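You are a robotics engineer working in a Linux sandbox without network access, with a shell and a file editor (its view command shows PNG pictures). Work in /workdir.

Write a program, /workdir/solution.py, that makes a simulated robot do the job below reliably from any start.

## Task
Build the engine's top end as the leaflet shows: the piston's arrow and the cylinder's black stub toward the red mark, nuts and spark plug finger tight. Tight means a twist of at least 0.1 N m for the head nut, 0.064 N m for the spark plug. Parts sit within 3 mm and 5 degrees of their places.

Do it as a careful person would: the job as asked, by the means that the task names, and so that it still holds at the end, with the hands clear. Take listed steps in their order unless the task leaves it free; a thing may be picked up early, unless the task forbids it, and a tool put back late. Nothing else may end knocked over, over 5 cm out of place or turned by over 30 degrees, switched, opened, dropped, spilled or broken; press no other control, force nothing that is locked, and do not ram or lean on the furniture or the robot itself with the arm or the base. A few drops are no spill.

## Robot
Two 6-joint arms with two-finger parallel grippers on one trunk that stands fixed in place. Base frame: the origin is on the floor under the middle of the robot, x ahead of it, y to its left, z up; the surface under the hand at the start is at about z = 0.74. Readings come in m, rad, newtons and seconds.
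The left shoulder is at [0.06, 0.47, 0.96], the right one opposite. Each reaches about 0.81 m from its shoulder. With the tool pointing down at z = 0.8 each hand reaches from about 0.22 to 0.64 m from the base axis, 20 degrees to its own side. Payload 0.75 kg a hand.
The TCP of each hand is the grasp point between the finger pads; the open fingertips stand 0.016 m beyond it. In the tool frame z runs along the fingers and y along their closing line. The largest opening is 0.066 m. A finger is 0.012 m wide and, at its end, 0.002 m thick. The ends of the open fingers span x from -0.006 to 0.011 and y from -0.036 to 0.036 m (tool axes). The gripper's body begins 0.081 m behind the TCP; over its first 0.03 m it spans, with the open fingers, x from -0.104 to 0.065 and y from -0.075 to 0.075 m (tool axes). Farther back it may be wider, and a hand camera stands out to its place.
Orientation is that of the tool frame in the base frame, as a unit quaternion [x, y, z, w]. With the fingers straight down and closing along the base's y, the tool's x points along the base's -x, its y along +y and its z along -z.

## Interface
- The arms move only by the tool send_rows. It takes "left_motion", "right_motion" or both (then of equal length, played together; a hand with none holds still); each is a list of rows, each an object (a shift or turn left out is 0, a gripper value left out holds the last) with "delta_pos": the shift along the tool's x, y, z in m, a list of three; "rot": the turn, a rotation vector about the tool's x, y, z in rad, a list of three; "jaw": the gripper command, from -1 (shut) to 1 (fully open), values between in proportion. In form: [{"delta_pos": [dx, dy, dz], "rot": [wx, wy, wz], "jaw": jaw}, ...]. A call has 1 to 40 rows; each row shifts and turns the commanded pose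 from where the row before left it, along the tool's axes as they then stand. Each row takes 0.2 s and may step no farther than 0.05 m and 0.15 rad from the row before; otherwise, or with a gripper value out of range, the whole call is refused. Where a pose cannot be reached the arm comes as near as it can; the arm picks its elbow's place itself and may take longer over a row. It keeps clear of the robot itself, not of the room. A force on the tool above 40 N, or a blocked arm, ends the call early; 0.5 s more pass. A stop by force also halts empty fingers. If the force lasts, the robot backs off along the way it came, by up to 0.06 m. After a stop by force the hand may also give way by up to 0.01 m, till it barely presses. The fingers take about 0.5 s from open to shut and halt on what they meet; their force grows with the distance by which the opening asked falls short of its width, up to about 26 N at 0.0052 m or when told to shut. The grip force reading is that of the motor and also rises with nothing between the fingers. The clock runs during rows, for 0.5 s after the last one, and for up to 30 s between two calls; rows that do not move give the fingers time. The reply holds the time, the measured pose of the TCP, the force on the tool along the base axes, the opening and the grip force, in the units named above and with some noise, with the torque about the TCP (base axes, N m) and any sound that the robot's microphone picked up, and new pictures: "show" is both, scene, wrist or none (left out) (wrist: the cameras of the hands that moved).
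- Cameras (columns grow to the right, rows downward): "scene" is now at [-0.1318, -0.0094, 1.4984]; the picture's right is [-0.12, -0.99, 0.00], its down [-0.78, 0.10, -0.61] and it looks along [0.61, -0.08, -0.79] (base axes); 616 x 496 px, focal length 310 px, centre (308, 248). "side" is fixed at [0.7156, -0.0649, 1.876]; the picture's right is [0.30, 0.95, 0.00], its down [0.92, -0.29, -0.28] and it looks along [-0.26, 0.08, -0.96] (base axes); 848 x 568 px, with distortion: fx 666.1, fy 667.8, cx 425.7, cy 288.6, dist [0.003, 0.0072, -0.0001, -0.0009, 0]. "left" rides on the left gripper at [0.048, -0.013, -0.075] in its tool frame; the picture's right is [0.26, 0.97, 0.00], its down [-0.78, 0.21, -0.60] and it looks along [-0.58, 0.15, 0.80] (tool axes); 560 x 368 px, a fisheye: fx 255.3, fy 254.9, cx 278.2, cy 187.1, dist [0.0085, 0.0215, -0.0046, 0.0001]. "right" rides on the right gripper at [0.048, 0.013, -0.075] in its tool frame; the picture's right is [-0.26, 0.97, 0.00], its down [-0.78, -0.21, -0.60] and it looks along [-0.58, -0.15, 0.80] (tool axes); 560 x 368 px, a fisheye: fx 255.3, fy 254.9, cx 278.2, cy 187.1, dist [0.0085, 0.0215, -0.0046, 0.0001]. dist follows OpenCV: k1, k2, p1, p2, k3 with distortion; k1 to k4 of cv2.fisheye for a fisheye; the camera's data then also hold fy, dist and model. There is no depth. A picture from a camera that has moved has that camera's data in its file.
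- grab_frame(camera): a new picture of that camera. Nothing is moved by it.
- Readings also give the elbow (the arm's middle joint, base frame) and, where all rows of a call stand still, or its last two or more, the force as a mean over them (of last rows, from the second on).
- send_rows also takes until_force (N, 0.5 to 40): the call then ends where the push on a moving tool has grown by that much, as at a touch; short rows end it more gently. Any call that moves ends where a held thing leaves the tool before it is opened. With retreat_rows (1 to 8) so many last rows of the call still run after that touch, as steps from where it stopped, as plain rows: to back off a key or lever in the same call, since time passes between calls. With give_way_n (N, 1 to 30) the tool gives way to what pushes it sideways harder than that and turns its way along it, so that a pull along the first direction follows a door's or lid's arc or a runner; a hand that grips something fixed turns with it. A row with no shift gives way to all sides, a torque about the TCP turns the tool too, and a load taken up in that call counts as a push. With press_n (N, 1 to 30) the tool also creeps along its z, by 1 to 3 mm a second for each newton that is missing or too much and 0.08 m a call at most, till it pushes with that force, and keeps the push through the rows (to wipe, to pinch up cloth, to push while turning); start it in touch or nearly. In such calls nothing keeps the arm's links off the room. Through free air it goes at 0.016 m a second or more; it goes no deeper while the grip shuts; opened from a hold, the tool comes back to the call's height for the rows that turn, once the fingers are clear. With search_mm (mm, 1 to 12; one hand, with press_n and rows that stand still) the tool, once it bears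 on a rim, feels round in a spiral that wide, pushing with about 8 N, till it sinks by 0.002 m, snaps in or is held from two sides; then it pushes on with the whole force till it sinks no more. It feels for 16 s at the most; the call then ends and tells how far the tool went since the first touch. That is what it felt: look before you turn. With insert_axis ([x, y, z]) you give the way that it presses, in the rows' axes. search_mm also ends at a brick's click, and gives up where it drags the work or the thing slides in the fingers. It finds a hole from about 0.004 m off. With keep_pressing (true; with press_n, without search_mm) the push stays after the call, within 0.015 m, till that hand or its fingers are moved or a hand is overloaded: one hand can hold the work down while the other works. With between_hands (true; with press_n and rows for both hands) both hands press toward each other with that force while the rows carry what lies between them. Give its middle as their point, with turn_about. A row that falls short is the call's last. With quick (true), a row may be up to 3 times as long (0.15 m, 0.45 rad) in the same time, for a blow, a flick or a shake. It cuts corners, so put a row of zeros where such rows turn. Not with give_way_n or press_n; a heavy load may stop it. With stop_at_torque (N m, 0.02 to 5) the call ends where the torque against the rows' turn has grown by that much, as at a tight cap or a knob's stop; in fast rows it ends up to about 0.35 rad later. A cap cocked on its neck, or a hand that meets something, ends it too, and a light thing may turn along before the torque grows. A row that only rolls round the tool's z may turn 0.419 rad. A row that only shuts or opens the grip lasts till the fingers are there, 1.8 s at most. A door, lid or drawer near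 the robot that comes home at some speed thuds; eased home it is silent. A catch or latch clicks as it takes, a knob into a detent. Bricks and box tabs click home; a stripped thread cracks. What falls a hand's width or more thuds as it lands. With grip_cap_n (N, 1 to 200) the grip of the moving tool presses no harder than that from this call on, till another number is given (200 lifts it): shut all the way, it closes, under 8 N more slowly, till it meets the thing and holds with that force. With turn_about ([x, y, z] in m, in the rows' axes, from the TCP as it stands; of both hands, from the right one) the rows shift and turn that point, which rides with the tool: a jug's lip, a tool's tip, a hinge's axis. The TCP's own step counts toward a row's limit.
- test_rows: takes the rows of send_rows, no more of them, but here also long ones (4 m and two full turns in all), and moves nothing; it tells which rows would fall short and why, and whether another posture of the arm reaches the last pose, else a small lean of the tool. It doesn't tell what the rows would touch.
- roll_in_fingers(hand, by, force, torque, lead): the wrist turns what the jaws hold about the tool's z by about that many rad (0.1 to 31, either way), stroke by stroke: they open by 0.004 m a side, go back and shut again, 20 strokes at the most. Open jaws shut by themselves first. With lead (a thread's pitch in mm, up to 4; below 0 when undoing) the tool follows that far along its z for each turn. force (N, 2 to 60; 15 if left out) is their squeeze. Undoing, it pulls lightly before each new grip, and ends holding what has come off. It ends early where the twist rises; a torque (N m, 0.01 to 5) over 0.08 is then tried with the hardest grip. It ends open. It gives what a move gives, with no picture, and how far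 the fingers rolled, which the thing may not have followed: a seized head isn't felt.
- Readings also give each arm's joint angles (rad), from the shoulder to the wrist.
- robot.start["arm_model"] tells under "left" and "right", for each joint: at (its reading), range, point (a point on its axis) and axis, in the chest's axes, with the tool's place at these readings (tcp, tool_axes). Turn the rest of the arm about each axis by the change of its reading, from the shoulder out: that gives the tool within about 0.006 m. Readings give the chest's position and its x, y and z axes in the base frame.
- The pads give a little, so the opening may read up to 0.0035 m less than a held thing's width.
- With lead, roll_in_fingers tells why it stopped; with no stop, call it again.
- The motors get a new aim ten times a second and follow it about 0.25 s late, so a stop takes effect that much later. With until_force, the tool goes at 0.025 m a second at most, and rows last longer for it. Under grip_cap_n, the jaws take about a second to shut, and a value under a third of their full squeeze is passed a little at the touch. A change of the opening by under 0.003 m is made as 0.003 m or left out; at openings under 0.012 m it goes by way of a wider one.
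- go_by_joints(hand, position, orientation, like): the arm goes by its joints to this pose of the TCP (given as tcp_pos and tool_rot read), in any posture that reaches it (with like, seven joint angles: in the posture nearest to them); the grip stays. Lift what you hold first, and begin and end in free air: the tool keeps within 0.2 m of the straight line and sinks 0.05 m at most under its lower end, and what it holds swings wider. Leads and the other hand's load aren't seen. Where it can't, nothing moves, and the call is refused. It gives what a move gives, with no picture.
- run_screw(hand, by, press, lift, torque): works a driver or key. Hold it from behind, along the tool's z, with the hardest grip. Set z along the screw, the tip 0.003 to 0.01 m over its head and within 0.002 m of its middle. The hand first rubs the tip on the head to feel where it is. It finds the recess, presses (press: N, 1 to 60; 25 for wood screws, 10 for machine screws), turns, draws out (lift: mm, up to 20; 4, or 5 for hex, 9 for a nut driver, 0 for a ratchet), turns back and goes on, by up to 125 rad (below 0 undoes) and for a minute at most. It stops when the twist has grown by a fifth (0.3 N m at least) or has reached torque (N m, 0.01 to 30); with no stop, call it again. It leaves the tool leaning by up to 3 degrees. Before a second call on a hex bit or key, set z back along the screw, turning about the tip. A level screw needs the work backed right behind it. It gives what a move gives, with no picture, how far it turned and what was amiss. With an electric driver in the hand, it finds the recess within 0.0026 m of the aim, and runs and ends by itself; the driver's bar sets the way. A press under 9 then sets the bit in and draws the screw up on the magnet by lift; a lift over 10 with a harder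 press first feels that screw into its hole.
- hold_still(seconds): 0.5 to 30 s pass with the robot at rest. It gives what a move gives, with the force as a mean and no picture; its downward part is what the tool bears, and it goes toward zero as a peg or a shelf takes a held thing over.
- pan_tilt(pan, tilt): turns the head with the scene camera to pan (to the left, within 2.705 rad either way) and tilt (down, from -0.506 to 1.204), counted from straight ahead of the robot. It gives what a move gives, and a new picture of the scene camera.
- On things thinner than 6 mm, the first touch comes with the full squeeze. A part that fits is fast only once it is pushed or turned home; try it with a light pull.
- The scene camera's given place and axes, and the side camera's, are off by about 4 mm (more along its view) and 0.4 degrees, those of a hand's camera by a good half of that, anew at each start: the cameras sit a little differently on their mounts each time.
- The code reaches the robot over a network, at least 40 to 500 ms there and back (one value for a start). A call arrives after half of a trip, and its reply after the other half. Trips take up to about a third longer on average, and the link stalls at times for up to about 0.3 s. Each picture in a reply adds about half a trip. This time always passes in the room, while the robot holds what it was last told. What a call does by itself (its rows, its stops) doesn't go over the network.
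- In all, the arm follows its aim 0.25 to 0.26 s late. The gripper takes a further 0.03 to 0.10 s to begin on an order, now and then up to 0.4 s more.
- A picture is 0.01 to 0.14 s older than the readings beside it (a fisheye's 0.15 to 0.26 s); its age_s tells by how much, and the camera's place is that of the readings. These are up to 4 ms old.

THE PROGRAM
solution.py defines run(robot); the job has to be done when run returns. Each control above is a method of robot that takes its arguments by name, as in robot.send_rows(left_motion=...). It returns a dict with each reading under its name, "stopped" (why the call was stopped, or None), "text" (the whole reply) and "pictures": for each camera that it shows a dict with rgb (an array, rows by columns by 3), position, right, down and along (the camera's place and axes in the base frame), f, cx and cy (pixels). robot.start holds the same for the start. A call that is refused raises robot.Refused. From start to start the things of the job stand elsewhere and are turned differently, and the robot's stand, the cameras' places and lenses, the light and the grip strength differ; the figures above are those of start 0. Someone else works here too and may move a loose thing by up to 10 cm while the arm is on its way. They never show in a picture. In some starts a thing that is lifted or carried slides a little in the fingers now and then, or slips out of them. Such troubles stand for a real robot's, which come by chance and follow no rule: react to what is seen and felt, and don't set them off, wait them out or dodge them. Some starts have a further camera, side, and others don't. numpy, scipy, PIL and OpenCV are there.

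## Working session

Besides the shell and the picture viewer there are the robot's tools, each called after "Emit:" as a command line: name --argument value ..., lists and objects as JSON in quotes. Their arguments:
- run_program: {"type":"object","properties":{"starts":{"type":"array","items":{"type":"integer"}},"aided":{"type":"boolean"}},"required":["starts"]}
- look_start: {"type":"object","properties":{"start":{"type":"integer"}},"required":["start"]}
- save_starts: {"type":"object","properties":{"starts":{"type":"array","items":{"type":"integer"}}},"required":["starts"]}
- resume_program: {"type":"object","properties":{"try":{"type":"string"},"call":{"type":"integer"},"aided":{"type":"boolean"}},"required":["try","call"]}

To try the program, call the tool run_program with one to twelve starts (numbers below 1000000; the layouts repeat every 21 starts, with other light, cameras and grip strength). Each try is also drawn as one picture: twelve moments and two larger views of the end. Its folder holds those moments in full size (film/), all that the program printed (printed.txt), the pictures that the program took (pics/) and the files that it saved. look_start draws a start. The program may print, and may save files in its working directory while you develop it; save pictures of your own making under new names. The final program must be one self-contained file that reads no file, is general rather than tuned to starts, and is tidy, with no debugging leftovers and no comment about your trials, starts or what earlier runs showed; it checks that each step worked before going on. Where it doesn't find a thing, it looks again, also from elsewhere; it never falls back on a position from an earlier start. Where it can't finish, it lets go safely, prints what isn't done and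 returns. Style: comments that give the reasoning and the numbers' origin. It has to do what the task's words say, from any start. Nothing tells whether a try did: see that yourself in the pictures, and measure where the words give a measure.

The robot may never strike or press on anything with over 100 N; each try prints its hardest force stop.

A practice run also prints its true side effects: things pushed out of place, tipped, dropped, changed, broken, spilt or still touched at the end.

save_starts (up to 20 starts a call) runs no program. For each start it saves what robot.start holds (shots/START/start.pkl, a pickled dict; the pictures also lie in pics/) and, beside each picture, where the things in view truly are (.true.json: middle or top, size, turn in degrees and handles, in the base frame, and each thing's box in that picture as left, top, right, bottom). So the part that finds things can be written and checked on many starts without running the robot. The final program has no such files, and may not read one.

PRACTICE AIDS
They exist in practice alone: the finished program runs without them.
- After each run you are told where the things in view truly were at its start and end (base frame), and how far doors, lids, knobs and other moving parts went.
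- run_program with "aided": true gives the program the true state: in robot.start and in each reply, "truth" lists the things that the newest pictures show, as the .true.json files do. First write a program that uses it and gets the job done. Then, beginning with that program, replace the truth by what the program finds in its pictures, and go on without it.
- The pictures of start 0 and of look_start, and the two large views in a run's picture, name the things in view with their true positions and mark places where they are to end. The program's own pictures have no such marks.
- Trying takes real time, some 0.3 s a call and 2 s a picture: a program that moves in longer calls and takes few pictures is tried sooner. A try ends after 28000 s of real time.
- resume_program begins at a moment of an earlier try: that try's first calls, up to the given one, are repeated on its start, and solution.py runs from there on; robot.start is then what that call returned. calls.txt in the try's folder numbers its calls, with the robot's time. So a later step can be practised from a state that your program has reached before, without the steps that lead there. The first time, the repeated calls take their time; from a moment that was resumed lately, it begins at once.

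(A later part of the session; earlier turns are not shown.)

```bash
cd /workdir; cat src/h_rig.py src/j_spot.py
```

```text
# ----------------------------------------------------------------------------------------------
# The robot as a whole: moves that keep clear of all that is known, and looks that keep it known.
# ----------------------------------------------------------------------------------------------

STAND = Shape().prism(box(600, 1400, at=(-115, 0)), 0, 838, edges='')      # the robot's own table
for _y in (-470, 470):
    STAND.prism(ring(190, 12, (60, _y)), 838, 990, edges='')
STAND.done()
FAR = 0.03                  # clearances beyond this aren't told apart
FIT_FLOOR = doubt(0.15, 0.15)       # what the shapes' own errors leave of any fit
LYING_DOUBT = doubt(8, 8)           # of a loose part, before it has been measured
RANDOM = np.random.default_rng(0)


def jaw_value(opening):
    return float(np.clip(2 * opening / FULL_OPENING - 1, -1, 1))


def cheapest(costs, count):
    return np.argsort(costs)[:min(np.isfinite(costs).sum(), count)]


def clearance(side, q, opening, obstacles, load=None, limit=FAR):
    """For each of many postures: the least gap between the arm, with the points `load` of what it
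    holds (in the tool's frame), and the table or the obstacles."""
    _, fore, tool = links(side, q)
    load = np.zeros((0, 3)) if load is None else load
    hand = HAND_BALLS[:, :3] + np.multiply.outer(opening / 2, np.outer(HAND_BALLS[:, 4], Y))
    points = np.concatenate([carry(tool, hand), carry(tool, load),
                             carry(fore, np.outer([0.05, 0.12, 0.19, 0.25], Z))], 1)
    radii = np.r_[HAND_BALLS[:, 3], np.zeros(len(load)), [0.04] * 4]
    gaps = np.minimum(points[..., 2] - TABLE - radii, limit)
    low, high = points.min(1) - limit - 0.04, points.max(1) + limit + 0.04
    for shape, T in obstacles:
        corners = carry(T, shape.corners)
        k = np.flatnonzero(((high > corners.min(0)) & (low < corners.max(0))).all(1))
        local, grown = carry(inv(T), points[k]), (radii + limit)[:, None]
        i, j = np.nonzero(((local > shape.low - grown) & (local < shape.high + grown)).all(2))
        for few in (radii[j] < 0.008, radii[j] >= 0.008):
            a, b = i[few], j[few]
            if len(a):
                gap = shape.distance(local[a, b], limit + radii[b].max()) - radii[b]
                gaps[k[a], b] = np.minimum(gaps[k[a], b], gap)
    return gaps.min(1)


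class Rig:
    def __init__(self, robot):
        self.robot, self.belief = robot, Belief()
        self.left, self.right = self.arms = [Arm(self.belief, s, robot.start) for s in SHOULDER]
        self.engine, *self.boards, self.leaflet = self.fixtures = [
            Thing(self.belief, shape) for shape in (ENGINE, PIN_BOARD, PLUG_BOARD, LEAFLET)]
        self.parts = [Thing(self.belief, kind.shape, kind) for kind in PARTS]
        self.room = [(STAND, np.eye(4))]

    @property
    def things(self):
        return [thing for thing in self.fixtures + self.parts if thing.trust]

    @property
    def loose(self):
        return [part for part in self.parts if part.trust and part.parent is None]

    def part(self, kind):
        return next(part for part in self.parts if part.kind is kind)

    def other(self, arm):
        return self.left if arm is self.right else self.right

    # -- Talking to the robot --------------------------------------------------------------------

    def send(self, rows, **options):
        """Plays rows, given for each arm, and tells whether they ran to their end.  A stop takes
        the command back to where the arm is."""
        longest = max(map(len, rows.values()))
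        for first in range(0, longest, 40):
            motions = {arm.side + '_motion': (r + [{}] * (longest - len(r)))[first:first + 40]
                       for arm, r in rows.items()}
            self.reply = self.robot.send_rows(**motions, **options)
            for arm in self.arms:
                arm.read(self.reply)
            if self.reply['stopped']:
                break
        # No push that is asked for bends a joint by 0.15 rad; that arm has given up on the way.
        halted = [arm for arm in rows if self.reply['stopped'] or np.abs(arm.aim - arm.q).max() > 0.15]
        for arm in halted:
            arm.halt()
        for arm in self.arms:
            if arm.held is not None and arm.opening < arm.width - 0.005:
                part, arm.held = arm.held, None
                part.set(part.T, LYING_DOUBT)
                part.trust = 0
                raise Trouble('the %s has slipped out' % part.kind.name)
        return not halted

    def jaw(self, arm, opening, squeeze=200):
        self.send({arm: [{'jaw': jaw_value(opening)}]}, grip_cap_n=squeeze)

    def line(self, arm, goal):
        """Joint angles along the straight line to a pose, from where the tool is meant to be."""
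        start = tool_pose(arm.side, arm.meant)
        change = change_between(start, goal)
        count = int(max(norm(change[:3]), norm(change[3:]) * 0.15) / 0.0075) + 1
        path = [joints_for(arm.side, between(start, goal, k / count)) for k in range(count + 1)]
        if np.abs(np.diff(path, axis=0)).max() > 0.6 or path[-1][2] < KINK + 0.1:
            raise Trouble('the line is out of reach')
        return path[1:]

    def slide(self, arm, goal, force=np.zeros(3), pace=GENTLE):
        for _ in range(2):      # the joints' friction alone may pass for the force that stops a move
            if self.send({arm: arm.rows_along(self.line(arm, goal), pace, force) + [{}]}):
                return

    def relax(self, arm):
        """Sets the command where the arm is, so that it won't spring when the fingers open."""
        arm.meant, arm.way = arm.true_q, np.zeros(6)
        self.send({arm: arm.rows_to(arm.q + arm.lead, 2 * GENTLE)})

    def settle(self, arm, goal, toward, within=0.6 * MM, point=TIP, tries=6):
        """Brings a point of the tool to its goal in free air, ready to go on `toward` a direction.

        Each try is a run-up of 6 mm along that direction, so the joints' play is always taken up
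        alike; what is left of the miss then tells by how much the command has to lead.
        """
        *path, back = self.line(arm, shifted(goal, -0.006 * toward))
        q = joints_for(arm.side, goal)
        beyond = back - np.where(q > back, 1, -1) * (0.003 + 0.3 * arm.play(q))
        rows = arm.rows_along(path, 2 * GENTLE) if path else []
        for gain in [1.0] + [0.7] * (tries - 1):
            rows += arm.rows_along([beyond, back], 2 * GENTLE) + arm.rows_along([q], GENTLE)
            ended = self.send({arm: rows + [{}] * 2})
            rows, miss = [], carry(goal, point) - carry(arm.T, point)
            if not ended:
                continue
            if norm(miss - 0.6 * toward * (miss @ toward)) < within:
                return True
            # A turn of under half a degree does no harm and isn't worth upsetting the wrist for.
            twist = turn_of(goal[:3, :3] @ arm.T[:3, :3].T)
            twist -= unit(twist) * min(norm(twist), 0.008)
            step = np.linalg.solve(joint_slopes(arm.side, q, carry(arm.T, point)), np.r_[miss, twist])
            arm.lead = np.clip(arm.lead + gain * step, -0.045, 0.045)
        return False

    # -- Finding a way ---------------------------------------------------------------------------

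    def obstacles(self, arm, but=(), other_arm=True):
        found = [(t.shape, t.T) for t in self.things if t not in but and t is not arm.held]
        return found + self.room + (self.other(arm).body() if other_arm else [])

    def gaps(self, arm, q, opening=None):
        load = None if arm.held is None else carry(arm.held.local, arm.held.kind.skin)
        return clearance(arm.side, q, arm.opening if opening is None else opening,
                         self.obstacles(arm), load)

    def waypoints(self, arm, ends, extra):
        """Postures drawn back and raised from both ends of a way, and random ones about those."""
        lifts = [(back, up) for back in (0, 0.05, 0.11) for up in (0, 0.05, 0.12)][1:]
        nodes = [joints_for(arm.side, shifted(tool_pose(arm.side, q), up * Z) @ pose(-back * Z))
                 for q in ends for back, up in lifts]
        nodes += [q + lift * np.array([0, -1, bend, 0, 1 - bend, 0])
                  for q in ends for lift in (0.12, 0.3, 0.55) for bend in (0.0, 1.0)]
        nodes = np.array(nodes + [self.home(arm)])
        a, b = nodes[RANDOM.integers(len(nodes), size=(2, extra))]
        nodes = np.vstack([nodes, a + (b - a) * RANDOM.random((extra, 6)) ** 2
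                           + RANDOM.normal(0, 0.12, (extra, 6))])
        nodes = nodes[arm.strain(nodes) < 3]
        return nodes[self.gaps(arm, nodes) > 0.01]

    def route(self, arm, goal):
        """The shortest clear way by the joints.  It keeps 25 mm clear, or less if it must; near its
        ends the gap need only grow as the way goes on."""
        ends = np.array([arm.true_q, goal])
        end_gaps, end_places = self.gaps(arm, ends), tool_pose(arm.side, ends)[:, :3, 3]
        for margin, extra in ((0.025, 40), (0.016, 120), (0.01, 250)):
            nodes = np.vstack([ends, self.waypoints(arm, ends, extra)])
            lengths = np.linalg.norm((nodes[:, None] - nodes) * [0.5, 0.5, 0.4, 0.15, 0.2, 0.1], axis=2)
            costs, checked = lengths + 0.03, set()
            while len(checked) < 3 * extra:
                before = dijkstra(costs, indices=1, return_predecessors=True)[1]
                if before[0] < 0:
                    break
                way = [0]
                while way[-1] != 1:
                    way.append(before[way[-1]])
                new = [edge for edge in zip(way, way[1:]) if edge not in checked]
                if not new:
                    return nodes[way[1:]]
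                for a, b in new:
                    checked.add((a, b))
                    q = np.linspace(nodes[a], nodes[b], int(lengths[a, b] / 0.012) + 2)
                    gone = np.linalg.norm(tool_pose(arm.side, q)[:, None, :3, 3] - end_places, axis=2)
                    needed = np.minimum((end_gaps - 0.001 + 8 * margin * gone).min(1), margin)
                    if (self.gaps(arm, q) < needed).any():
                        costs[a, b] = costs[b, a] = np.inf
                        break
            note('route fails at', margin, arm.side, ends, end_gaps)  #D
        raise Trouble('no clear way for the %s arm' % arm.side)

    def travel(self, arm, goal):
        """Goes to joint angles; a still row at each corner keeps the arm from cutting it."""
        for pace in (1.0 if arm.held is None else 0.7, 0.4, 0.3):
            rows = [row for q in self.route(arm, goal) for row in arm.rows_along([q], pace) + [{}]]
            if self.send({arm: rows}):
                return
        raise Trouble("the %s arm is stopped on its way" % arm.side)

    def home(self, arm):
        """Above its own side of the table, where the arm hides little from the head's camera."""
        y = SHOULDER[arm.side][1]
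        return joints_for(arm.side, pose((0.36, 0.9 * y, 1.02), ry(-0.3) @ DOWN))

    # -- Looking ---------------------------------------------------------------------------------

    def shoot(self, *arms):
        """Pictures from these hands; a still row lets the arms come to rest first."""
        self.send({arm: [{}] for arm in arms}, show='wrist')
        views = [View(self.reply['pictures'][arm.side]) for arm in arms]
        for arm, view in zip(arms, views):
            view.camera = arm.camera
            if arm.held is None and arm.opening > 0.03:
                self.track(view, arm, 0.55)
        return views

    def arrange(self, view, but=()):
        """Tells a picture where its camera is now believed to be, and what may hide things in it."""
        view.T, view.covers = view.camera.T, []
        bodies = [(t.shape, t.T) for t in self.things if t not in but]
        bodies += [body for arm in self.arms for body in arm.body()[(arm in but):]]
        for shape, T in bodies:
            if shape is not LINK or view.camera.parent is None:
                view.covers.append((shape, inv(view.T) @ T))

    def measure(self, view, frame):
        """Fits a frame's shape to a picture, about where it is believed to be; changes nothing."""
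        self.arrange(view, [frame])
        shape = frame.shape
        M, J = self.belief.relative(view.camera, frame)
        cov = J @ self.belief.P @ J.T + FIT_FLOOR
        i = view.edges(shape, M)[0]
        if len(i) < 12:
            return Fit(M, cov, 0.0, len(i))
        view.keep_covers_near(carry(M, shape.middle), shape.radius + 0.02)
        changes = RANDOM.multivariate_normal(np.zeros(6), cov, 40)
        guesses = [nudged(M, change) for change in changes]
        points = shape.point[i[::len(i) // 12]]
        moves = np.array([view.pixel(carry(T, points)) for T in guesses]) - view.pixel(carry(M, points))
        slide, warp = moves.mean(1).std(0).max(), (moves - moves.mean(1, keepdims=True)).std()
        starts = [M]
        if slide > 1.3 or warp > 1.3:
            guesses = [M] + guesses[:int(2 * warp ** 2)]
            starts += [T for _, T in view.scan(shape, guesses, min(int(3 * slide + 2), 70))[:3]]
        fits = [view.fit(shape, T, cov, M, 2.3) for T in starts]
        for fit in fits:
            change = change_between(M, fit.T)
            fit.surprise = float(np.sqrt(change @ np.linalg.solve(cov, change)))
        return max(fits, key=lambda fit: fit.score - 0.004 * fit.surprise ** 2)

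    def accept(self, view, frame, fit):
        M, J = self.belief.relative(view.camera, frame)
        self.belief.update(J, J @ self.belief.P @ J.T + FIT_FLOOR, change_between(M, fit.T), fit.cov)

    def track(self, view, frame, least=0.4):
        """Measures a frame and takes that in, if the shape fits and is where it could be."""
        fit = self.measure(view, frame)
        fit.good = fit.count >= 12 and fit.score > least and fit.surprise < 5.5
        if fit.good:
            self.accept(view, frame, fit)
        return fit

    def vantage(self, arm, points, distance, slope, unlike=(), avoid=()):
        """The cost and the joint angles of the best look at these points with the hand's camera:
        from about this slope, not along the rays `unlike`, and clear of the bodies `avoid` too."""
        middle, mount = points.mean(0), arm.camera.local
        radial = heading(middle - SHOULDER[arm.side])
        R = np.array([rz(radial + a * DEG) @ ry(-p * DEG) @ DOWN
                      for a in range(-135, 136, 15) for p in range(-30, 61, 10)])
        reach = np.repeat([1.0, 1.25, 1.6], len(R))
        R = np.tile(R, (3, 1, 1))
        rays = R @ unit(TIP - 0.004 * X - mount[:3, 3])         # between the fingertips
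        eyes = middle - rays * distance * reach[:, None]
        q = joints_for(arm.side, pose(eyes - R @ mount[:3, 3], R))
        cost = arm.strain(q) + 3 * (reach - 1) + 2 * (np.arcsin(-rays[:, 2]) - slope) ** 2
        cost += 0.15 * np.linalg.norm(q - arm.true_q, axis=1)
        for direction in unlike:
            cost += 16 * np.maximum(rays @ direction - 0.5, 0) ** 2
        order = cheapest(cost, 500)
        order = order[self.gaps(arm, q[order]) > 0.018]
        order = order[clearance(arm.side, q[order], arm.opening, avoid) > 0.025][:50]
        if not len(order):
            return np.inf, None
        blocking = [(shape, inv(T)) for shape, T in self.obstacles(arm) + list(avoid)[:1]]
        for k in order:
            hidden = np.any([shape.hides(carry(back, eyes[k]), carry(back, points), -0.5 * MM)
                             for shape, back in blocking], axis=0)
            cost[k] += 6 * hidden.mean()
        best = order[np.argmin(cost[order])]
        return cost[best], q[best]

# ----------------------------------------------------------------------------------------------
# Telling parts in a picture: colour says where to try, and a part's edges and outline must fit.
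# ----------------------------------------------------------------------------------------------

SIGHT = 0.42                    # m; farther from a hand's camera a nut is under 10 pixels wide
# How well a small part must fit to count as seen: more than anything else on the table fits it.
PROOF = {NUT: 0.62, PISTON: 0.65, PLUG: 0.68, PIN: 0.75}


def ramp(value, low, high):
    return np.clip((value - low) / (high - low), 0, 1)


def blobs(mask, least):
    """The pixels of each connected patch that has at least so many."""
    count, labels, stats, _ = cv2.connectedComponentsWithStats(mask.astype(np.uint8))
    return [np.argwhere(labels == k)[:, ::-1] for k in range(1, count) if stats[k, 4] >= least]


def hues(view):
    """Redness and blueness against green, which don't change with the light's strength, and the
    pixels that may be wood."""
    logs = np.log(view.soft + 12)
    red, blue = logs[..., 0] - logs[..., 1], logs[..., 2] - logs[..., 1]
    return red, blue, (red > 0.1) & (blue < -0.18) & (view.clear > 0)


def middle_height(shape):
    """About how high a loose part's middle lies, on the table, a board or its rest."""
    return TABLE + max(0.018, 0.005 + (shape.high - shape.low).min() / 2)


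class Tints:
    """How much of each part's colour each pixel of the table has, from 0 to 1.

    Colours count from that of the wood, which takes out the camera's cast.  On the engine's dark
    plate, metal is what is bright.  Pixels that show known things, or no table, are `taken`.
    """

    def __init__(self, view, bounds, engine):
        self.view, self.bounds = view, bounds
        ground = view.on_level(np.dstack(np.meshgrid(range(view.width), range(view.height))), TABLE)[..., :2]
        self.taken = view.covered(view.covers, 4, TABLE + 0.012) | (view.clear == 0)
        self.taken |= ((ground < bounds[0]) | (ground > bounds[1] + 0.1)).any(2)
        plate = view.covered([(ENGINE, inv(view.T) @ engine)], 3) & ~self.taken
        red, blue, wood = hues(view)
        if wood.any():
            red, blue = red - np.median(red[wood]), blue - np.median(blue[wood])
        grey, bright = ramp(blue, 0.1, 0.22), view.soft.mean(2)
        if plate.any():
            grey[plate] *= ramp(bright[plate] / np.percentile(bright[plate], 35), 1.3, 1.7)
        self.maps = {'grey': grey, 'green': ramp(-red, 0.33, 0.48),
                     'brass': ramp(-blue - red, 0.15, 0.35) * (blue < -0.1),
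                     'copper': ramp(red - np.maximum(blue, 0), 0.08, 0.18) * (red < 0.6)}

    def of(self, kind):
        return (self.maps[kind.colour] * ~self.taken).astype(np.float32)

    def peaks(self, kind):
        """Places where a patch of a part's colour lies that is about as large as the part."""
        x, y = np.meshgrid(*(np.arange(a, b, 0.003) for a, b in self.bounds.T))
        places, radius = np.dstack([x, y, np.full_like(x, middle_height(kind.shape))]), kind.shape.radius / 0.003
        tint = sample(self.of(kind), self.view.project(places))
        _, labels, stats, _ = cv2.connectedComponentsWithStats(grown(tint > 0.4, 1).astype(np.uint8))
        size = np.bincount(labels.ravel(), tint.ravel()) / radius ** 2
        blurred = cv2.GaussianBlur(tint * ((size > 0.25) & (size < 3.5))[labels], (0, 0), radius / 2)
        top = (blurred == cv2.dilate(blurred, np.ones((9, 9)))) & (blurred > 0.1)
        return places[top][np.argsort(-blurred[top])][:6]

    def take(self, shape, T):
        self.taken |= grown(self.view.outline(shape, T), 3)

    def in_sight(self, shape, T):
        """Whether all of a shape is in the picture, and little of it is hidden."""
        return (norm(T[:3, 3]) < SIGHT and self.view.shows(self.view.pixel(carry(T, shape.corners))).all()
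                and self.taken[self.view.outline(shape, T)].mean() < 0.3)

    def filling(self, kind, T):
        """The share of a part's outline that has its colour, less the colour that spills out."""
        inside, tint = self.view.outline(kind.shape, T), self.of(kind)
        spill = tint[grown(inside, int(np.sqrt(inside.sum()) / 2)) & ~grown(inside, 2)].sum()
        return float((tint[inside].sum() - spill) / ((inside & ~self.taken).sum() + 1))

    def recognise(self, kind, place):
        """The best fit of a part near a place.  It is tried all ways that it may lie, and then
        tilted, for it may rest on an edge."""
        view, shape, centred = self.view, kind.shape, pose(kind.shape.middle)
        view.covers, pixels = [], view.f[0] / norm(place - view.T[:3, 3])       # to a metre
        spread = int(shape.radius * pixels > 40) + 1
        found = view.scan(shape, inv(view.T) @ pose(place) @ kind.rests,
                          int((0.006 + shape.radius / 4) * pixels), spread)
        for degrees, spread in ((9, spread), (4, 1)):
            tilted = [T @ centred @ pose(R=turn(v)) @ inv(centred)
                      for _, T in found[:8] for v in RANDOM.normal(0, degrees * DEG, (5, 3))]
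            found = view.scan(shape, [T for _, T in found[:8]] + tilted, 4, spread)
        fits = [view.fit(shape, T, doubt_at(doubt(4, 8), inv(centred)), width=1.7) for _, T in found[:6]]
        fit = max(fits, key=lambda f: f.score + 0.3 * self.filling(kind, f.T), default=Fit(None, None, 0.0, 0))
        # Glare takes the colour from a metal and blur takes its edges, so either makes up for the other.
        fit.good = (fit.count and fit.score + 0.4 * self.filling(kind, fit.T) > PROOF.get(kind, 0.85)
                    and self.in_sight(shape, fit.T))
        return fit


def stub_evidence(view, T):
    """Above 0 if a cylinder at T has its black stub at its +x end, below 0 if at the other.

    The middle of the end that is in sight is compared with the fins to both sides of it: it is
    a sixth as bright with the stub (about 1.2), and alike without (about -0.5).
    """
    eye = inv(T)[:3, 3]
    end = np.sign(eye[0])
    if abs(eye[0]) - 0.04 < 0.3 * norm(eye):
        return 0.0
    levels = []
    for x, y in ((45, 0), (40, 19), (40, -19)):
        patch = np.array([(end * x, y + dy, z) for dy in (-3, 0, 3) for z in np.arange(15, 27.5, 0.5)]) * MM
        uv = view.pixel(carry(T, patch))
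        if view.shows(uv).all():
            levels.append(sample(view.soft, uv).mean())
        elif not levels:
            return 0.0
    return float(end * (np.log(max(levels[1:]) / levels[0]) - 0.6)) if levels[1:] else 0.0
```

```bash
cd /workdir; cat src/k_find.py
```

```text
# ----------------------------------------------------------------------------------------------
# Finding things: the fixtures with the head's camera, the parts with those of the hands.
# ----------------------------------------------------------------------------------------------

HEAD_DOUBT = doubt(np.array([4, 4, 8]), 0.45)       # of the head's camera, as the interface tells
HEAD_POSES = [(0.0, 0.95), (-0.25, 1.0), (0.2, 0.85)]       # pan and tilt for further looks
WALL = Shape().prism(box(2000, 100, at=(0, -50)), 0, 1500, edges='').done()
SURE = 2                # the highest trust


def flat_doubt(mm, deg):
    """Of a thing that stands flat on the table."""
    return doubt(np.array([mm, mm, 0.3]), np.array([0.1, 0.1, deg]))


def all_round(marks, offset):
    """Poses on the table that have their point `offset` (mm) under one of the marks."""
    return [T for x, y, _ in marks for T in pose((x, y, TABLE), spun(6)) @ pose(-np.r_[offset, 0] * MM)]


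def apart(part, T, turns):
    """By how far, and by what angle, a part is from a pose, or from the nearest of its turns."""
    poses = T @ turns
    T = poses[np.einsum('nij,ij->n', poses[:, :3, :3], part.T[:3, :3]).argmax()]
    return norm(carry(T, part.shape.middle) - part.middle), norm(change_between(T, part.T)[3:])


class Finder(Rig):
    def __init__(self, robot):
        super().__init__(robot)
        self.head_camera = Frame(self.belief, np.eye(4), HEAD_DOUBT)
        self.bounds = None      # the least and the most x and y at which parts may lie

    def park(self, arm):
        if norm(arm.true_q - self.home(arm)) > 0.1:
            self.travel(arm, self.home(arm))

    def open_hand(self, arm):
        """Wide open, the fingers hide least from the hand's camera."""
        if arm.opening < FULL_OPENING - 0.006:
            if self.gaps(arm, arm.true_q[None], FULL_OPENING)[0] < 0.008:
                self.park(arm)
            self.jaw(arm, FULL_OPENING)

    # -- The fixtures ----------------------------------------------------------------------------

    def survey(self):
        """Finds what stands on the table from the head; what is missing is looked for anew."""
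        for arm in self.arms:
            self.park(arm)
        for turned in [None] + HEAD_POSES:
            reply = (self.robot.grab_frame(camera='scene') if turned is None
                     else self.robot.pan_tilt(pan=turned[0], tilt=turned[1]))
            self.read_overview(View(reply['pictures']['scene']))
            if all(thing.trust for thing in self.fixtures):
                return
        if not self.engine.trust:
            raise Trouble("the engine isn't to be seen")

    def read_overview(self, view):
        view.camera = self.head_camera
        view.camera.set(view.told, HEAD_DOUBT)
        if self.engine.trust:
            self.track(view, self.engine, 0.35)
        else:
            red, green, blue = np.moveaxis(view.soft, 2, 0)
            marks = [view.on_level(pixels.mean(0), TABLE + PLATE * MM)
                     for pixels in blobs((red > 1.9 * green) & (green < 1.45 * blue) & (red > 60), 6)]
            marks = [mark for mark in marks if 0.25 < mark[0] < 0.75 and abs(mark[1]) < 0.5]
            if not self.find_fixture(view, self.engine, all_round(marks, (71.5, 0)), 2):
                return
            self.find_table(view)
        if not self.leaflet.trust:
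            guesses = [pose((x, y, TABLE), rz(a * DEG)) for x in self.engine.T[0, 3] + np.arange(0.12, 0.4, 0.03)
                       for y in np.arange(-0.3, 0.5, 0.05) for a in range(-30, 31, 5)]
            self.find_fixture(view, self.leaflet, guesses, 8, 1)
        for board, gasket in zip(self.boards, (BASE_GASKET, HEAD_GASKET)):
            if not board.trust:
                self.arrange(view)
                marks = Tints(view, self.bounds, self.engine.T).peaks(gasket)
                self.find_fixture(view, board, all_round(marks, GASKET_REST), 3)

    def find_fixture(self, view, thing, guesses, reach, spread=0):
        """Takes the best of these poses on the table, if its edges fit."""
        self.arrange(view, [thing])
        found = view.scan(thing.shape, [inv(view.T) @ T for T in guesses], reach, spread)
        fits = [view.fit(thing.shape, T, flat_doubt(10, 5), width=1.7) for _, T in found[:8]]
        best = max(fits, key=lambda fit: fit.score * min(fit.count, 150), default=None)
        if best is not None and best.score > 0.4:
            T = view.T @ best.T
            thing.set(pose((*T[:2, 3], TABLE), rz(heading(T[:3, 0]))), flat_doubt(12, 3))
            thing.trust = SURE * self.track(view, thing, 0.35).good
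        note('fixture', len(guesses), best and best.score, best and best.count, thing.T[:3, 3], heading(thing.T[:3, 0]) / DEG, thing.trust)  #D
        return thing.trust

    def find_table(self, view):
        """The table's near edge and, with the wall beside it, its right edge.  Its rim is wooden
        too, and seems to lie up to 25 mm farther out.  No hand reaches beyond x = 0.78."""
        view.T = view.camera.T
        wood = view.on_level(max(blobs(hues(view)[2], 1), key=len), TABLE)
        near, right = np.percentile(wood[np.abs(wood[:, 1]) < 0.4, 0], 0.3), np.percentile(wood[:, 1], 0.1)
        self.bounds = np.array([(near + 0.025, right + 0.02), (0.78, 0.5)])
        self.room.append((WALL, pose((0.5, right, 0))))

    def calibrate(self, arm):
        """Looks at the engine from several sides, which shows the errors of the arm's joints."""
        target = carry(self.engine.T, np.array([(*stud, z) for stud in STUDS for z in (20, 100, 170)]) * MM)
        rays, good = [], 0
        for distance, slope in ((0.3, 50), (0.24, 35), (0.24, 65), (0.22, 45), (0.3, 55), (0.26, 40)):
            view = good < 4 and self.look_from(arm, target, distance, slope, rays)
            if view:
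                rays.append(view.camera.T[:3, 2])
                good += self.track(view, self.engine).good
        self.park(arm)
        if good < 2:
            raise Trouble("the %s hand's camera doesn't make out the engine" % arm.side)

    # -- The parts -------------------------------------------------------------------------------

    def adopt(self, view, part, fit):
        part.set(view.T @ fit.T, doubt_at(LYING_DOUBT, pose(-part.shape.middle)))
        self.accept(view, part, fit)
        part.trust = 1

    def glance(self, view, chief=None):
        """Checks the loose parts that are in plain sight, and looks for those that are missing.
        The part `chief` is told afresh where it is thought to lie; that fit is returned."""
        for thing in [self.engine] + self.boards:
            if thing.trust:
                thing.loosen(flat_doubt(1, 0.3) * (thing is not self.engine))
                self.track(view, thing)
        arm = view.camera.parent
        view.blank(view.covered([(arm.shape, inv(arm.camera.local))], 2))
        self.arrange(view, self.loose + self.boards)
        tints, told = Tints(view, self.bounds, self.engine.T), None
        if self.boards[1].trust:
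            tints.take(PLUG_RING, inv(view.T) @ self.boards[1].T)       # it looks much like a nut
        for part in self.loose:
            if part is not chief:
                if tints.in_sight(part.shape, inv(view.T) @ part.T):
                    part.trust = min(part.trust + (1 if self.track(view, part).good else -1), SURE)
                if part.trust:
                    tints.take(part.shape, inv(view.T) @ part.T)
        if chief is not None:
            told = tints.recognise(chief.kind, chief.middle)
            if told.good:
                tints.take(chief.shape, told.T)
        for kind in dict.fromkeys(PARTS):
            missing = [part for part in self.parts if part.kind is kind and not part.trust]
            for place in tints.peaks(kind) if missing else ():
                # The plug's body passes for the pin, which belongs on the other board.
                doubtful = kind is PIN and not self.part(PLUG).trust and norm(place - self.boards[0].middle) > 0.2
                if missing and not doubtful and norm(place - view.T[:3, 3]) < SIGHT:
                    fit = tints.recognise(kind, place)
                    if fit.good:
                        self.adopt(view, missing[0], fit)
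                        note('  spotted', view.pic.get('name'), kind.name, '%.2f' % fit.score, truth_off(self, missing[0]))  #D
                        tints.take(missing.pop(0).shape, fit.T)
        return told

    def cover(self, arm, q, cells, blocking=()):
        """How well, from 0 to 1, the hand's camera sees each cell of the table from each posture."""
        cameras = tool_pose(arm.side, q) @ arm.camera.local
        local = carry(inv(cameras), cells)
        distance = np.linalg.norm(local, axis=2)
        quality = ramp(SIGHT - distance, 0, 0.12) * arm.lens.shows(arm.lens.pixel(local))
        # At slopes under 40 degrees things hide each other.
        quality *= cameras[:, None, 2, 3] - TABLE > np.sin(40 * DEG) * distance
        for shape, T in blocking:
            for row, camera in zip(quality, cameras):
                row[shape.hides(carry(inv(T), camera[:3, 3]), carry(inv(T), cells), 0.004)] = 0
        return quality

    def outlooks(self, arm):
        """Postures with the hand 0.2 m over the table, clear of anything that may lie there."""
        places = [np.array([x, y, TABLE + 0.2]) for x in np.arange(0.22, 0.66, 0.07)
                  for y in np.arange(-0.54, 0.5, 0.08)]
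        q = joints_for(arm.side, np.array([
            pose(p, rz(heading(p - SHOULDER[arm.side]) + a * DEG) @ ry(-pitch * DEG) @ DOWN)
            for p in places for a in (-50, 0, 50) for pitch in (-10, 15, 35)]))
        q = q[arm.strain(q) < 2.5]
        return q[clearance(arm.side, q, FULL_OPENING, self.obstacles(arm, other_arm=False)) > 0.025]

    def search(self, wanted, pictures):
        """Looks over the table until these parts are found, first round where they last were.
        Each picture is taken from where most of what is still unseen is in sight."""
        x, y = np.meshgrid(*(np.arange(a, b, 0.02) for a, b in self.bounds.T))
        cells = np.c_[x.ravel(), y.ravel(), np.full(x.size, TABLE + 0.015)]
        # Parts are laid out round the engine, and moved or dropped by 0.1 m at most.
        unseen = np.exp(-(np.linalg.norm(cells - self.engine.T[:3, 3], axis=1) / 0.5) ** 2)
        for part in wanted:
            unseen += 10 * (np.linalg.norm((cells - part.middle)[:, :2], axis=1) < 0.13)
        postures = {arm: self.outlooks(arm) for arm in self.arms if arm.held is None}
        qualities = {arm: self.cover(arm, q, cells) for arm, q in postures.items()}
        last = None
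        for _ in range(pictures):
            if all(part.trust for part in wanted):
                return
            tall, options = [(t.shape, t.T) for t in self.things if t.shape.high[2] > 0.03], []
            for arm, quality in qualities.items():
                few = np.argsort(-quality @ unseen)[:30]
                quality[few] = np.minimum(quality[few], self.cover(arm, postures[arm][few], cells, tall))
                options += [(quality[k] @ unseen * (1 if arm is last else 0.6), arm, k) for k in few]
            _, last, k = max(options, key=lambda option: option[0])
            self.park(self.other(last))
            self.open_hand(last)
            self.travel(last, postures[last][k])
            self.glance(*self.shoot(last))
            unseen *= 1 - 0.8 * qualities[last][k]
            qualities[last][k] *= 0.3

    def look_from(self, arm, points, distance, slope, unlike):
        """A picture of these points, or None if the hand can't get a look at them."""
        cost, q = self.vantage(arm, points, distance, slope * DEG, unlike)
        if np.isfinite(cost):
            self.travel(arm, q)
            return self.shoot(arm)[0]

    def inspect(self, part):
        """Looks closely from different sides, until two looks agree on how a part lies."""
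        kind, distance = part.kind, 0.115 + part.shape.radius * 1.2
        arm = min((a for a in self.arms if a.held is None), key=lambda a: 4 * norm(part.middle - SHOULDER[a.side])
                  + self.vantage(a, carry(part.T, kind.skin), distance, 55 * DEG)[0])
        self.park(self.other(arm))
        self.open_hand(arm)
        rays, good, turns = [], 0, HEAD.turns if kind is CYLINDER else kind.turns
        for slope in (55, 45, 65, 40, 55, 70):
            view = len(rays) < good + 3 and self.look_from(arm, carry(part.T, kind.skin), distance, slope, rays[-2:])
            if not view:
                break
            rays.append(unit(part.middle - view.camera.T[:3, 3]))
            fit = self.glance(view, part)
            note('  inspect', view.pic.get('name'), kind.name, '%.2f' % fit.score, fit.good, fit.good and np.array(apart(part, view.T @ fit.T, turns)) / [MM, DEG])  #D
            if fit.good:
                shift, angle = apart(part, view.T @ fit.T, turns)
                if good and shift < 0.008 and angle < 35 * DEG and self.track(view, part).good:
                    part.trust = SURE
                    return self.refine(arm, part)
                self.adopt(view, part, fit)
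                good += 1
        part.trust = 0

    def refine(self, arm, part):
        """Makes sure of what a part's edges hardly show."""
        up = part.T[2, :3]
        if part.kind is NUT and up[2] > np.cos(12 * DEG):
            # It stands on its flange, and so is more level than any picture can tell.
            self.belief.tell(part, np.eye(6)[3:5], [-up[1], up[0]], [0.002] * 2)
        if part.kind is CYLINDER:
            T, evidence = part.T, 0.0
            end = np.sign((SHOULDER[arm.side] - part.middle) @ T[:3, 0])
            for end, slope in ((end, 35), (-end, 35), (end, 50), (-end, 55)):
                points = carry(T, np.array([(52 * end, y, 21) for y in (-20, 0, 20)]) * MM)
                view = abs(evidence) < 0.8 and self.look_from(arm, points, 0.16, slope, [T[:3, 1], -T[:3, 1]])
                if view:
                    self.track(view, part)
                    view.blank(view.covered(view.covers, 2, TABLE + 0.04))
                    evidence += stub_evidence(view, inv(view.camera.T) @ part.T)
                    note('stub', view.pic.get('name'), end, evidence, truth_off(self, part))  #D
            if evidence < 0:
                part.set(part.T @ pose(R=rz(np.pi)), doubt(0.7, 0.5))

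    def locate(self, part):
        """Finds out just how a loose part lies now, wherever it has got to."""
        for _ in range(4):
            self.search([part], 18)
            if not part.trust:
                # It may have been taken for another part, so all are looked for anew.
                for other in self.loose:
                    other.trust = 0
                self.search([part] + [p for p in self.parts if not p.trust], 18)
            if not part.trust:
                break
            self.inspect(part)
            if part.trust:
                return
        raise Trouble("the %s isn't to be found" % part.kind.name)
```

```bash
cd /workdir; cat src/m_handle.py
```

```text
# ----------------------------------------------------------------------------------------------
# Handling: choosing a grip, taking, putting down and handing over.  A grip is named by its number
# in the part's kind, and each way of doing something has a cost, infinite if it can't be done.
# ----------------------------------------------------------------------------------------------

APPROACH = pose(-np.outer([0, 0.012, 0.028, 0.05], Z))      # a grip, and the hand's way to it
# How well a part's place in the fingers is known, in the tool's axes at the fingertips.  The pads
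# centre and align it; if it slides, it shifts along them and swings about their closing line.
GRIP_DOUBT = doubt(np.array([0.9, 0.4, 0.9]), np.array([1.0, 1.2, 1.0]))
SLIDE_DOUBT = doubt(np.array([4, 0.6, 4]), np.array([3, 12, 3]))
RELEASE = 0.005         # the fingers open by so much to let go
PAD_GIVE = 0.8 * MM     # by so much the opening reads less than the width of what is held
GASKETS = (BASE_GASKET, HEAD_GASKET)


def posture_costs(arm, poses, opening, obstacles, load=None, needed=1 * MM):
    """The cost of each row of tool poses (many rows, a few poses each); infinite if one of them is
    out of reach or too near to something."""
    q = joints_for(arm.side, poses)
    costs = arm.strain(q).max(1)
    costs[np.abs(np.diff(q, axis=1)).max((1, 2), initial=0) > 0.9] = np.inf
    opening = np.broadcast_to(opening, len(poses))
    for k in range(poses.shape[1]):
        ok = np.flatnonzero(np.isfinite(costs))
        if len(ok):
            gap = clearance(arm.side, q[ok, k], opening[ok], obstacles, load, 0.008)
            costs[ok] += np.where(gap < needed, np.inf, (1 - gap / 0.008) ** 2)
    return costs


def resting(shape, spot, turns):
    """Poses of a shape that lies on the table with its middle over a spot."""
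    poses = pose(spot, turns) @ pose(-shape.middle * [1, 1, 0])
    poses[:, :2, 3] += spot[:2] - carry(poses, shape.middle[None])[:, 0, :2]
    return shifted(poses, np.outer(TABLE - carry(poses, shape.corners)[..., 2].min(1), Z))


class Plan:
    """To take a part with an arm and a grip, and to put it down at `place`, if there is one."""

    def __init__(self, cost=np.inf, arm=None, grip=None, place=None):
        self.cost, self.arm, self.grip, self.place = cost, arm, grip, place

    def __lt__(self, other):
        return self.cost < other.cost


class Handler(Finder):
    def pick_costs(self, arm, part, T, grips=slice(None), obstacles=None, needed=1 * MM):
        """Of taking a part that lies at T with each of these grips."""
        if obstacles is None:
            obstacles = self.obstacles(arm, [part], other_arm=False)
        kind = part.kind
        tool = T @ kind.grips[grips]
        poses = np.concatenate([tool[:, None] @ APPROACH, shifted(tool, 0.025 * Z)[:, None]], 1)
        costs = posture_costs(arm, poses, kind.openings[grips], obstacles + [(kind.walls, T)], needed=needed)
        ok = np.isfinite(costs)
        costs[ok] += 0.5 * posture_costs(arm, poses[ok, :1], kind.widths[grips][ok], obstacles, needed=needed)
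        return costs + kind.costs[grips]

    def reach_for(self, arm, part, k):
        """Brings the open fingers round a part, looking at it anew on the way in, and shuts them."""
        kind, grip = part.kind, part.kind.grips[k]
        self.jaw(arm, kind.openings[k])
        self.travel(arm, joints_for(arm.side, part.T @ grip @ APPROACH[-1]))
        toward, arm.way_out = (part.T @ grip)[:3, 2], part.T @ grip @ APPROACH[-1]
        for back, within in ((0.04, 4 * MM), (0.016, 1 * MM)):
            self.settle(arm, part.T @ grip @ pose(-back * Z), toward, within, tries=3)
            if not self.track(*self.shoot(arm), part, 0.36).good and part.parent is None:
                part.trust = 1
                raise Trouble("the %s isn't where it was" % kind.name)
        if norm(change_between(part.T @ grip @ pose(-back * Z), arm.T)[:2]) > 2 * MM:
            self.settle(arm, part.T @ grip @ pose(-back * Z), toward, 1 * MM, tries=3)
        self.settle(arm, part.T @ grip, toward, 0.9 * MM, tries=3)
        off = mmdeg(change_between(part.T @ grip, arm.T))  #D
        self.jaw(arm, 0, kind.squeeze)
        self.send({arm: [{}] * 2})
        note('grip', kind.name, arm.side, grip_name(grip), 'width', arm.opening, 'off', off, mmdeg(change_between(part.T @ grip, arm.T)), truth_off(self, part))  #D
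        if not -0.0045 < arm.opening - kind.widths[k] < 0.003:
            self.jaw(arm, kind.openings[k])
            raise Trouble('the fingers missed the %s' % kind.name)
        pad = pose(TIP)
        off = change_between(grip @ pad, inv(part.T) @ arm.T @ pad) * [1, 0, 1, 0, 1, 0]
        arm.held, arm.grasp, arm.width = part, pad @ inv(nudged(grip @ pad, off)), kind.widths[k]
        self.take_as_held(arm, GRIP_DOUBT)

    def take_as_held(self, arm, cov):
        arm.held.set(arm.grasp, doubt_at(cov, pose(-TIP) @ arm.grasp), arm)

    def take(self, arm, part, k):
        """Lifts a part straight up, and off the studs if it is on them."""
        self.park(self.other(arm))
        rise = max(0.02, (STUD_TOP + 8) * MM - part.local[2, 3]) if part.parent is self.engine else 0.02
        self.reach_for(arm, part, k)
        lifted = shifted(arm.T, rise * Z)
        arm.way_out = shifted(lifted, 0.012 * Z) @ pose(-0.025 * Z)
        self.slide(arm, lifted, pace=2 * GENTLE)
        self.back_off(arm)

    def back_off(self, arm):
        goal, arm.way_out = arm.way_out, None
        if goal is not None:
            self.slide(arm, goal, pace=2.5 * GENTLE)

    def let_go(self, arm, T, cov, parent=None):
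        """Opens the fingers on a part that now has the pose T, and backs away from it."""
        part, arm.held = arm.held, None
        self.relax(arm)
        self.jaw(arm, arm.width + RELEASE, part.kind.squeeze)
        part.set(T, cov, parent)
        arm.way_out = arm.T @ APPROACH[-1]
        self.back_off(arm)

    def check_hold(self, arm, views):
        """Finds the held part in the fingers anew: as it was gripped, unless it has clearly slid."""
        part, flats = arm.held, arm.held.kind.widths.min()
        if part.kind is NUT and flats < arm.width and arm.opening + PAD_GIVE < (arm.width + flats) / 2:
            # Held over its corners, the hexagon has rolled onto its flats.
            arm.grasp, arm.width = arm.grasp @ pose(R=rz(30 * DEG)), flats
        scores = []
        for cov in (GRIP_DOUBT, SLIDE_DOUBT):
            self.take_as_held(arm, cov)
            fits = [self.measure(view, part) for view in views]
            scores.append(np.average([fit.score for fit in fits], weights=[min(fit.count, 60) + 1 for fit in fits]))
        slid = scores[1] > max(scores[0] + 0.12, 0.45)
        self.take_as_held(arm, SLIDE_DOUBT if slid else GRIP_DOUBT)
        for view in views:
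            self.track(view, part, 0.33)
        note('  hold', np.array(scores), 'SLID' * int(slid), mmdeg(change_between(arm.grasp, part.local)))  #D
        if slid:
            arm.grasp = part.local

    def hand_over(self, part, goal_costs):
        """From the left hand to the right, in the air before the engine; each holds one end."""
        left, right, kind = self.left, self.right, part.kind
        self.check_hold(left, self.shoot(left))
        places = np.array([pose((x, y, z), rz(a * DEG)) for x in (0.3, 0.36) for y in (-0.04, 0.04)
                           for z in (0.91, 0.98) for a in (-115, -90, -65, 65, 90, 115)])
        tools = places @ inv(part.local)
        room = self.obstacles(left, other_arm=False)
        costs = posture_costs(left, tools[:, None], left.opening, room, carry(part.local, kind.skin), 0.007)
        costs += 60 * (FAR - clearance('left', joints_for('left', tools), left.opening, room))
        wanted, plan = cheapest(goal_costs, 200), Plan()
        for k in cheapest(costs, 8):
            obstacles = room + left.body(joints_for('left', tools[k]))
            total = costs[k] + goal_costs[wanted] + self.pick_costs(right, part, places[k], wanted, obstacles)
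            plan = min(plan, Plan(total.min(), right, wanted[total.argmin()], tools[k]))
        note('hand over', plan.cost)  #D
        if np.isinf(plan.cost):
            self.put_away(left)
            raise Trouble('no way to hand over the %s' % kind.name)
        self.park(right)
        self.travel(left, joints_for('left', plan.place))
        self.check_hold(left, self.shoot(left))
        self.reach_for(right, part, plan.grip)
        left.held, left.way_out, right.way_out = None, left.T @ pose(-0.06 * Z), None
        self.jaw(left, FULL_OPENING)
        self.back_off(left)

    def free_spots(self, part, arms, shunned=None):
        """Places on the bare table to put a part down on, the best first."""
        radius = np.hypot(*(part.shape.corners - part.shape.middle)[:, :2].T).max()
        radius = part.shape.radius if part.kind is PLUG else radius
        spots = np.array([(x, y, TABLE) for x in np.arange(self.bounds[0, 0] + 0.02 + radius, 0.62, 0.02)
                          for y in np.arange(-0.5, 0.3, 0.02)])
        gaps = np.min([shape.distance(carry(inv(T), spots + 0.004 * Z), 0.12)
                       for shape, T in self.obstacles(self.right, [part], other_arm=False)], axis=0) - radius
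        if shunned is not None:
            gaps = np.minimum(gaps, np.linalg.norm(spots - shunned.middle, axis=1) - 0.13)
        reach = [np.linalg.norm(spots[:, :2] - SHOULDER[a.side][:2], axis=1) for a in arms]
        costs = sum((np.abs(r - 0.42) / 0.15) ** 2 for r in reach) - np.minimum(gaps, 0.05) / 0.025
        chosen = []
        for k in np.argsort(costs):
            if gaps[k] > 0.003 and len(chosen) < 8 and all(norm(spots[k] - s) > 0.035 for s in chosen):
                chosen.append(spots[k])
        return chosen

    def relay(self, arm, part, costs, taker, goal_costs, needed=1 * MM, shunned=None):
        """The best plan to move a part so that the hand `taker` can then take it as the goal asks."""
        plan, few, wanted = Plan(), cheapest(costs, 100), cheapest(goal_costs, 100)
        # The plug can't stand.  What lies on its side may have to be turned round first, and a
        # nut on its head is righted by way of its side.
        up = part.T[:3, 2]
        lies = [] if part.kind is PLUG or up[2] < -0.7 else [np.eye(3)]
        if up[2] < 0.7:
            lies += [swing(up, unit(up * [1, 1, 0])) @ part.T[:3, :3] if up[2] > -0.7 else rx(np.pi / 2)]
        for rank, spot in enumerate(self.free_spots(part, (arm, taker), shunned) if len(few) else ()):
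            if plan.cost < 2.5 + 0.6 * rank:
                break
            for T in resting(part.shape, spot, np.vstack([spun(15) @ R for R in lies])):
                after = (self.pick_costs(taker, part, T, wanted) + goal_costs[wanted]).min() + 0.2 * rank
                if after + costs.min() < plan.cost:
                    total = after + costs[few] + self.pick_costs(arm, part, T, few, needed=needed)
                    plan = min(plan, Plan(total.min(), arm, few[total.argmin()], T))
        return plan

    def put(self, arm, T):
        """Sets the held part down."""
        part = arm.held
        self.travel(arm, joints_for(arm.side, shifted(T, 0.035 * Z) @ inv(part.local)))
        self.check_hold(arm, self.shoot(arm))
        self.settle(arm, shifted(T, 0.016 * Z) @ inv(part.local), -Z, 2 * MM, tries=3)
        self.slide(arm, shifted(T, -0.003 * Z) @ inv(part.local))
        note('put at', mmdeg(change_between(T, part.T)))  #D
        self.let_go(arm, T, doubt(np.array([3, 3, 1]), np.array([1, 1, 4])))

    def put_away(self, arm, anywhere=False):
        """Puts the held part down wherever it can be taken again; a gasket goes back on its
        blocks, for it can't be pinched off the table.  It stays in the hand if there is no place."""
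        part = arm.held
        if part.kind in GASKETS and not anywhere:
            board = self.boards[GASKETS.index(part.kind)]
            places = board.T @ pose(np.r_[GASKET_REST, BOARD + 12] * MM) @ part.kind.turns
        else:
            turns = np.vstack(part.kind.rests[:, None, :3, :3] @ part.kind.turns[:6, :3, :3])
            turns = np.vstack([turns, spun(6)]) if part.kind is not PLUG else turns
            places = np.vstack([resting(part.shape, spot, turns) for spot in self.free_spots(part, [arm])[:4]])
        tools = (places @ inv(part.local))[:, None]
        costs = posture_costs(arm, np.concatenate([tools @ APPROACH, shifted(tools, 0.035 * Z)], 1), arm.width + RELEASE,
                              self.obstacles(arm, other_arm=False), needed=-2 * MM) + 3 * (1 - places[:, 2, 2])
        if np.isfinite(costs.min()):
            self.park(self.other(arm))
            self.put(arm, places[costs.argmin()])

    def plan(self, part, taker, goal_costs, enough, needed=1 * MM):
        """How to get a part toward the hand `taker`: at once, or by way of the table or the other hand."""
        kind, helper = part.kind, self.other(taker)
        costs = {arm: self.pick_costs(arm, part, part.T, needed=needed) for arm in self.arms}
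        direct = costs[taker] + goal_costs
        plan = Plan(direct.min(), taker, direct.argmin())
        if kind in GASKETS:
            if plan.cost > 12:
                # To be handed over, it is held by one end, with the hand leaning 43 degrees out.
                at, lean = kind.grips[:, 0, :] @ np.r_[TIP, 1], -kind.grips[:, 0, 2]
                ends = costs[helper] + np.where((at * lean > 0) & (np.abs(at) > 0.6 * np.abs(at).max()),
                                                8 * (np.abs(lean) - 0.68) ** 2, 100)
                plan = min(plan, Plan(ends.min(), helper, ends.argmin()))
        elif plan.cost > enough:
            moved = min(self.relay(arm, part, costs[arm], taker, goal_costs, needed) for arm in self.arms)
            plan = moved if moved.cost + 1 < plan.cost else plan
        note('plan', kind.name, 'direct', direct.min(), goal_costs.min(), [round(float(c.min()), 1) for c in costs.values()], '->', plan.cost, plan.arm and plan.arm.side, plan.place is not None and (plan.place[:3, 3], round(heading(plan.place[:3, 0]) / DEG)), truth_off(self, part))  #D
        return plan

    def make_room(self, part, taker, goal_costs):
        """Moves a loose neighbour that is in the way of every grip; tells whether there was one."""
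        for other in sorted(self.loose, key=lambda other: norm(other.middle - part.middle)):
            if other is not part and other.kind not in GASKETS and norm(other.middle - part.middle) < 0.16:
                other.trust = 0
                helps = np.isfinite(self.plan(part, taker, goal_costs, 10).cost)
                other.trust = 1
                if helps:
                    self.locate(other)
                    plan = min(self.relay(arm, other, self.pick_costs(arm, other, other.T), self.right,
                                          other.kind.costs, shunned=part) for arm in self.arms)
                    if np.isfinite(plan.cost):
                        self.take(plan.arm, other, plan.grip)
                        self.put(plan.arm, plan.place)
                        return True
        return False

    def fetch(self, part, taker, goal_costs):
        """Gets a part into the hand `taker` with a grip that suits the goal."""
        if np.isinf(goal_costs).all():
            raise Trouble('no grip brings the %s to its place' % part.kind.name)
        for arm in self.arms:
            if arm.held is part and part.kind in GASKETS and arm is self.left:
                return self.hand_over(part, goal_costs)
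            if arm.held is not None:
                self.put_away(arm)
            if arm.held is not None:
                raise Trouble('no place to put the %s down' % arm.held.kind.name)
        enough = goal_costs.min() + 3
        for _ in range(5):
            if part.parent is None:
                self.locate(part)
            plan = self.plan(part, taker, goal_costs, enough)
            if np.isinf(plan.cost):
                if self.make_room(part, taker, goal_costs):
                    continue
                plan = self.plan(part, taker, goal_costs, enough, -2 * MM)      # a finger may brush by
            if np.isinf(plan.cost):
                raise Trouble('no grip on the %s' % part.kind.name)
            self.take(plan.arm, part, plan.grip)
            if plan.place is None:
                return plan.arm is taker or self.hand_over(part, goal_costs)
            self.put(plan.arm, plan.place)
            enough = plan.cost + 3
        raise Trouble('the %s never lies right' % part.kind.name)
```

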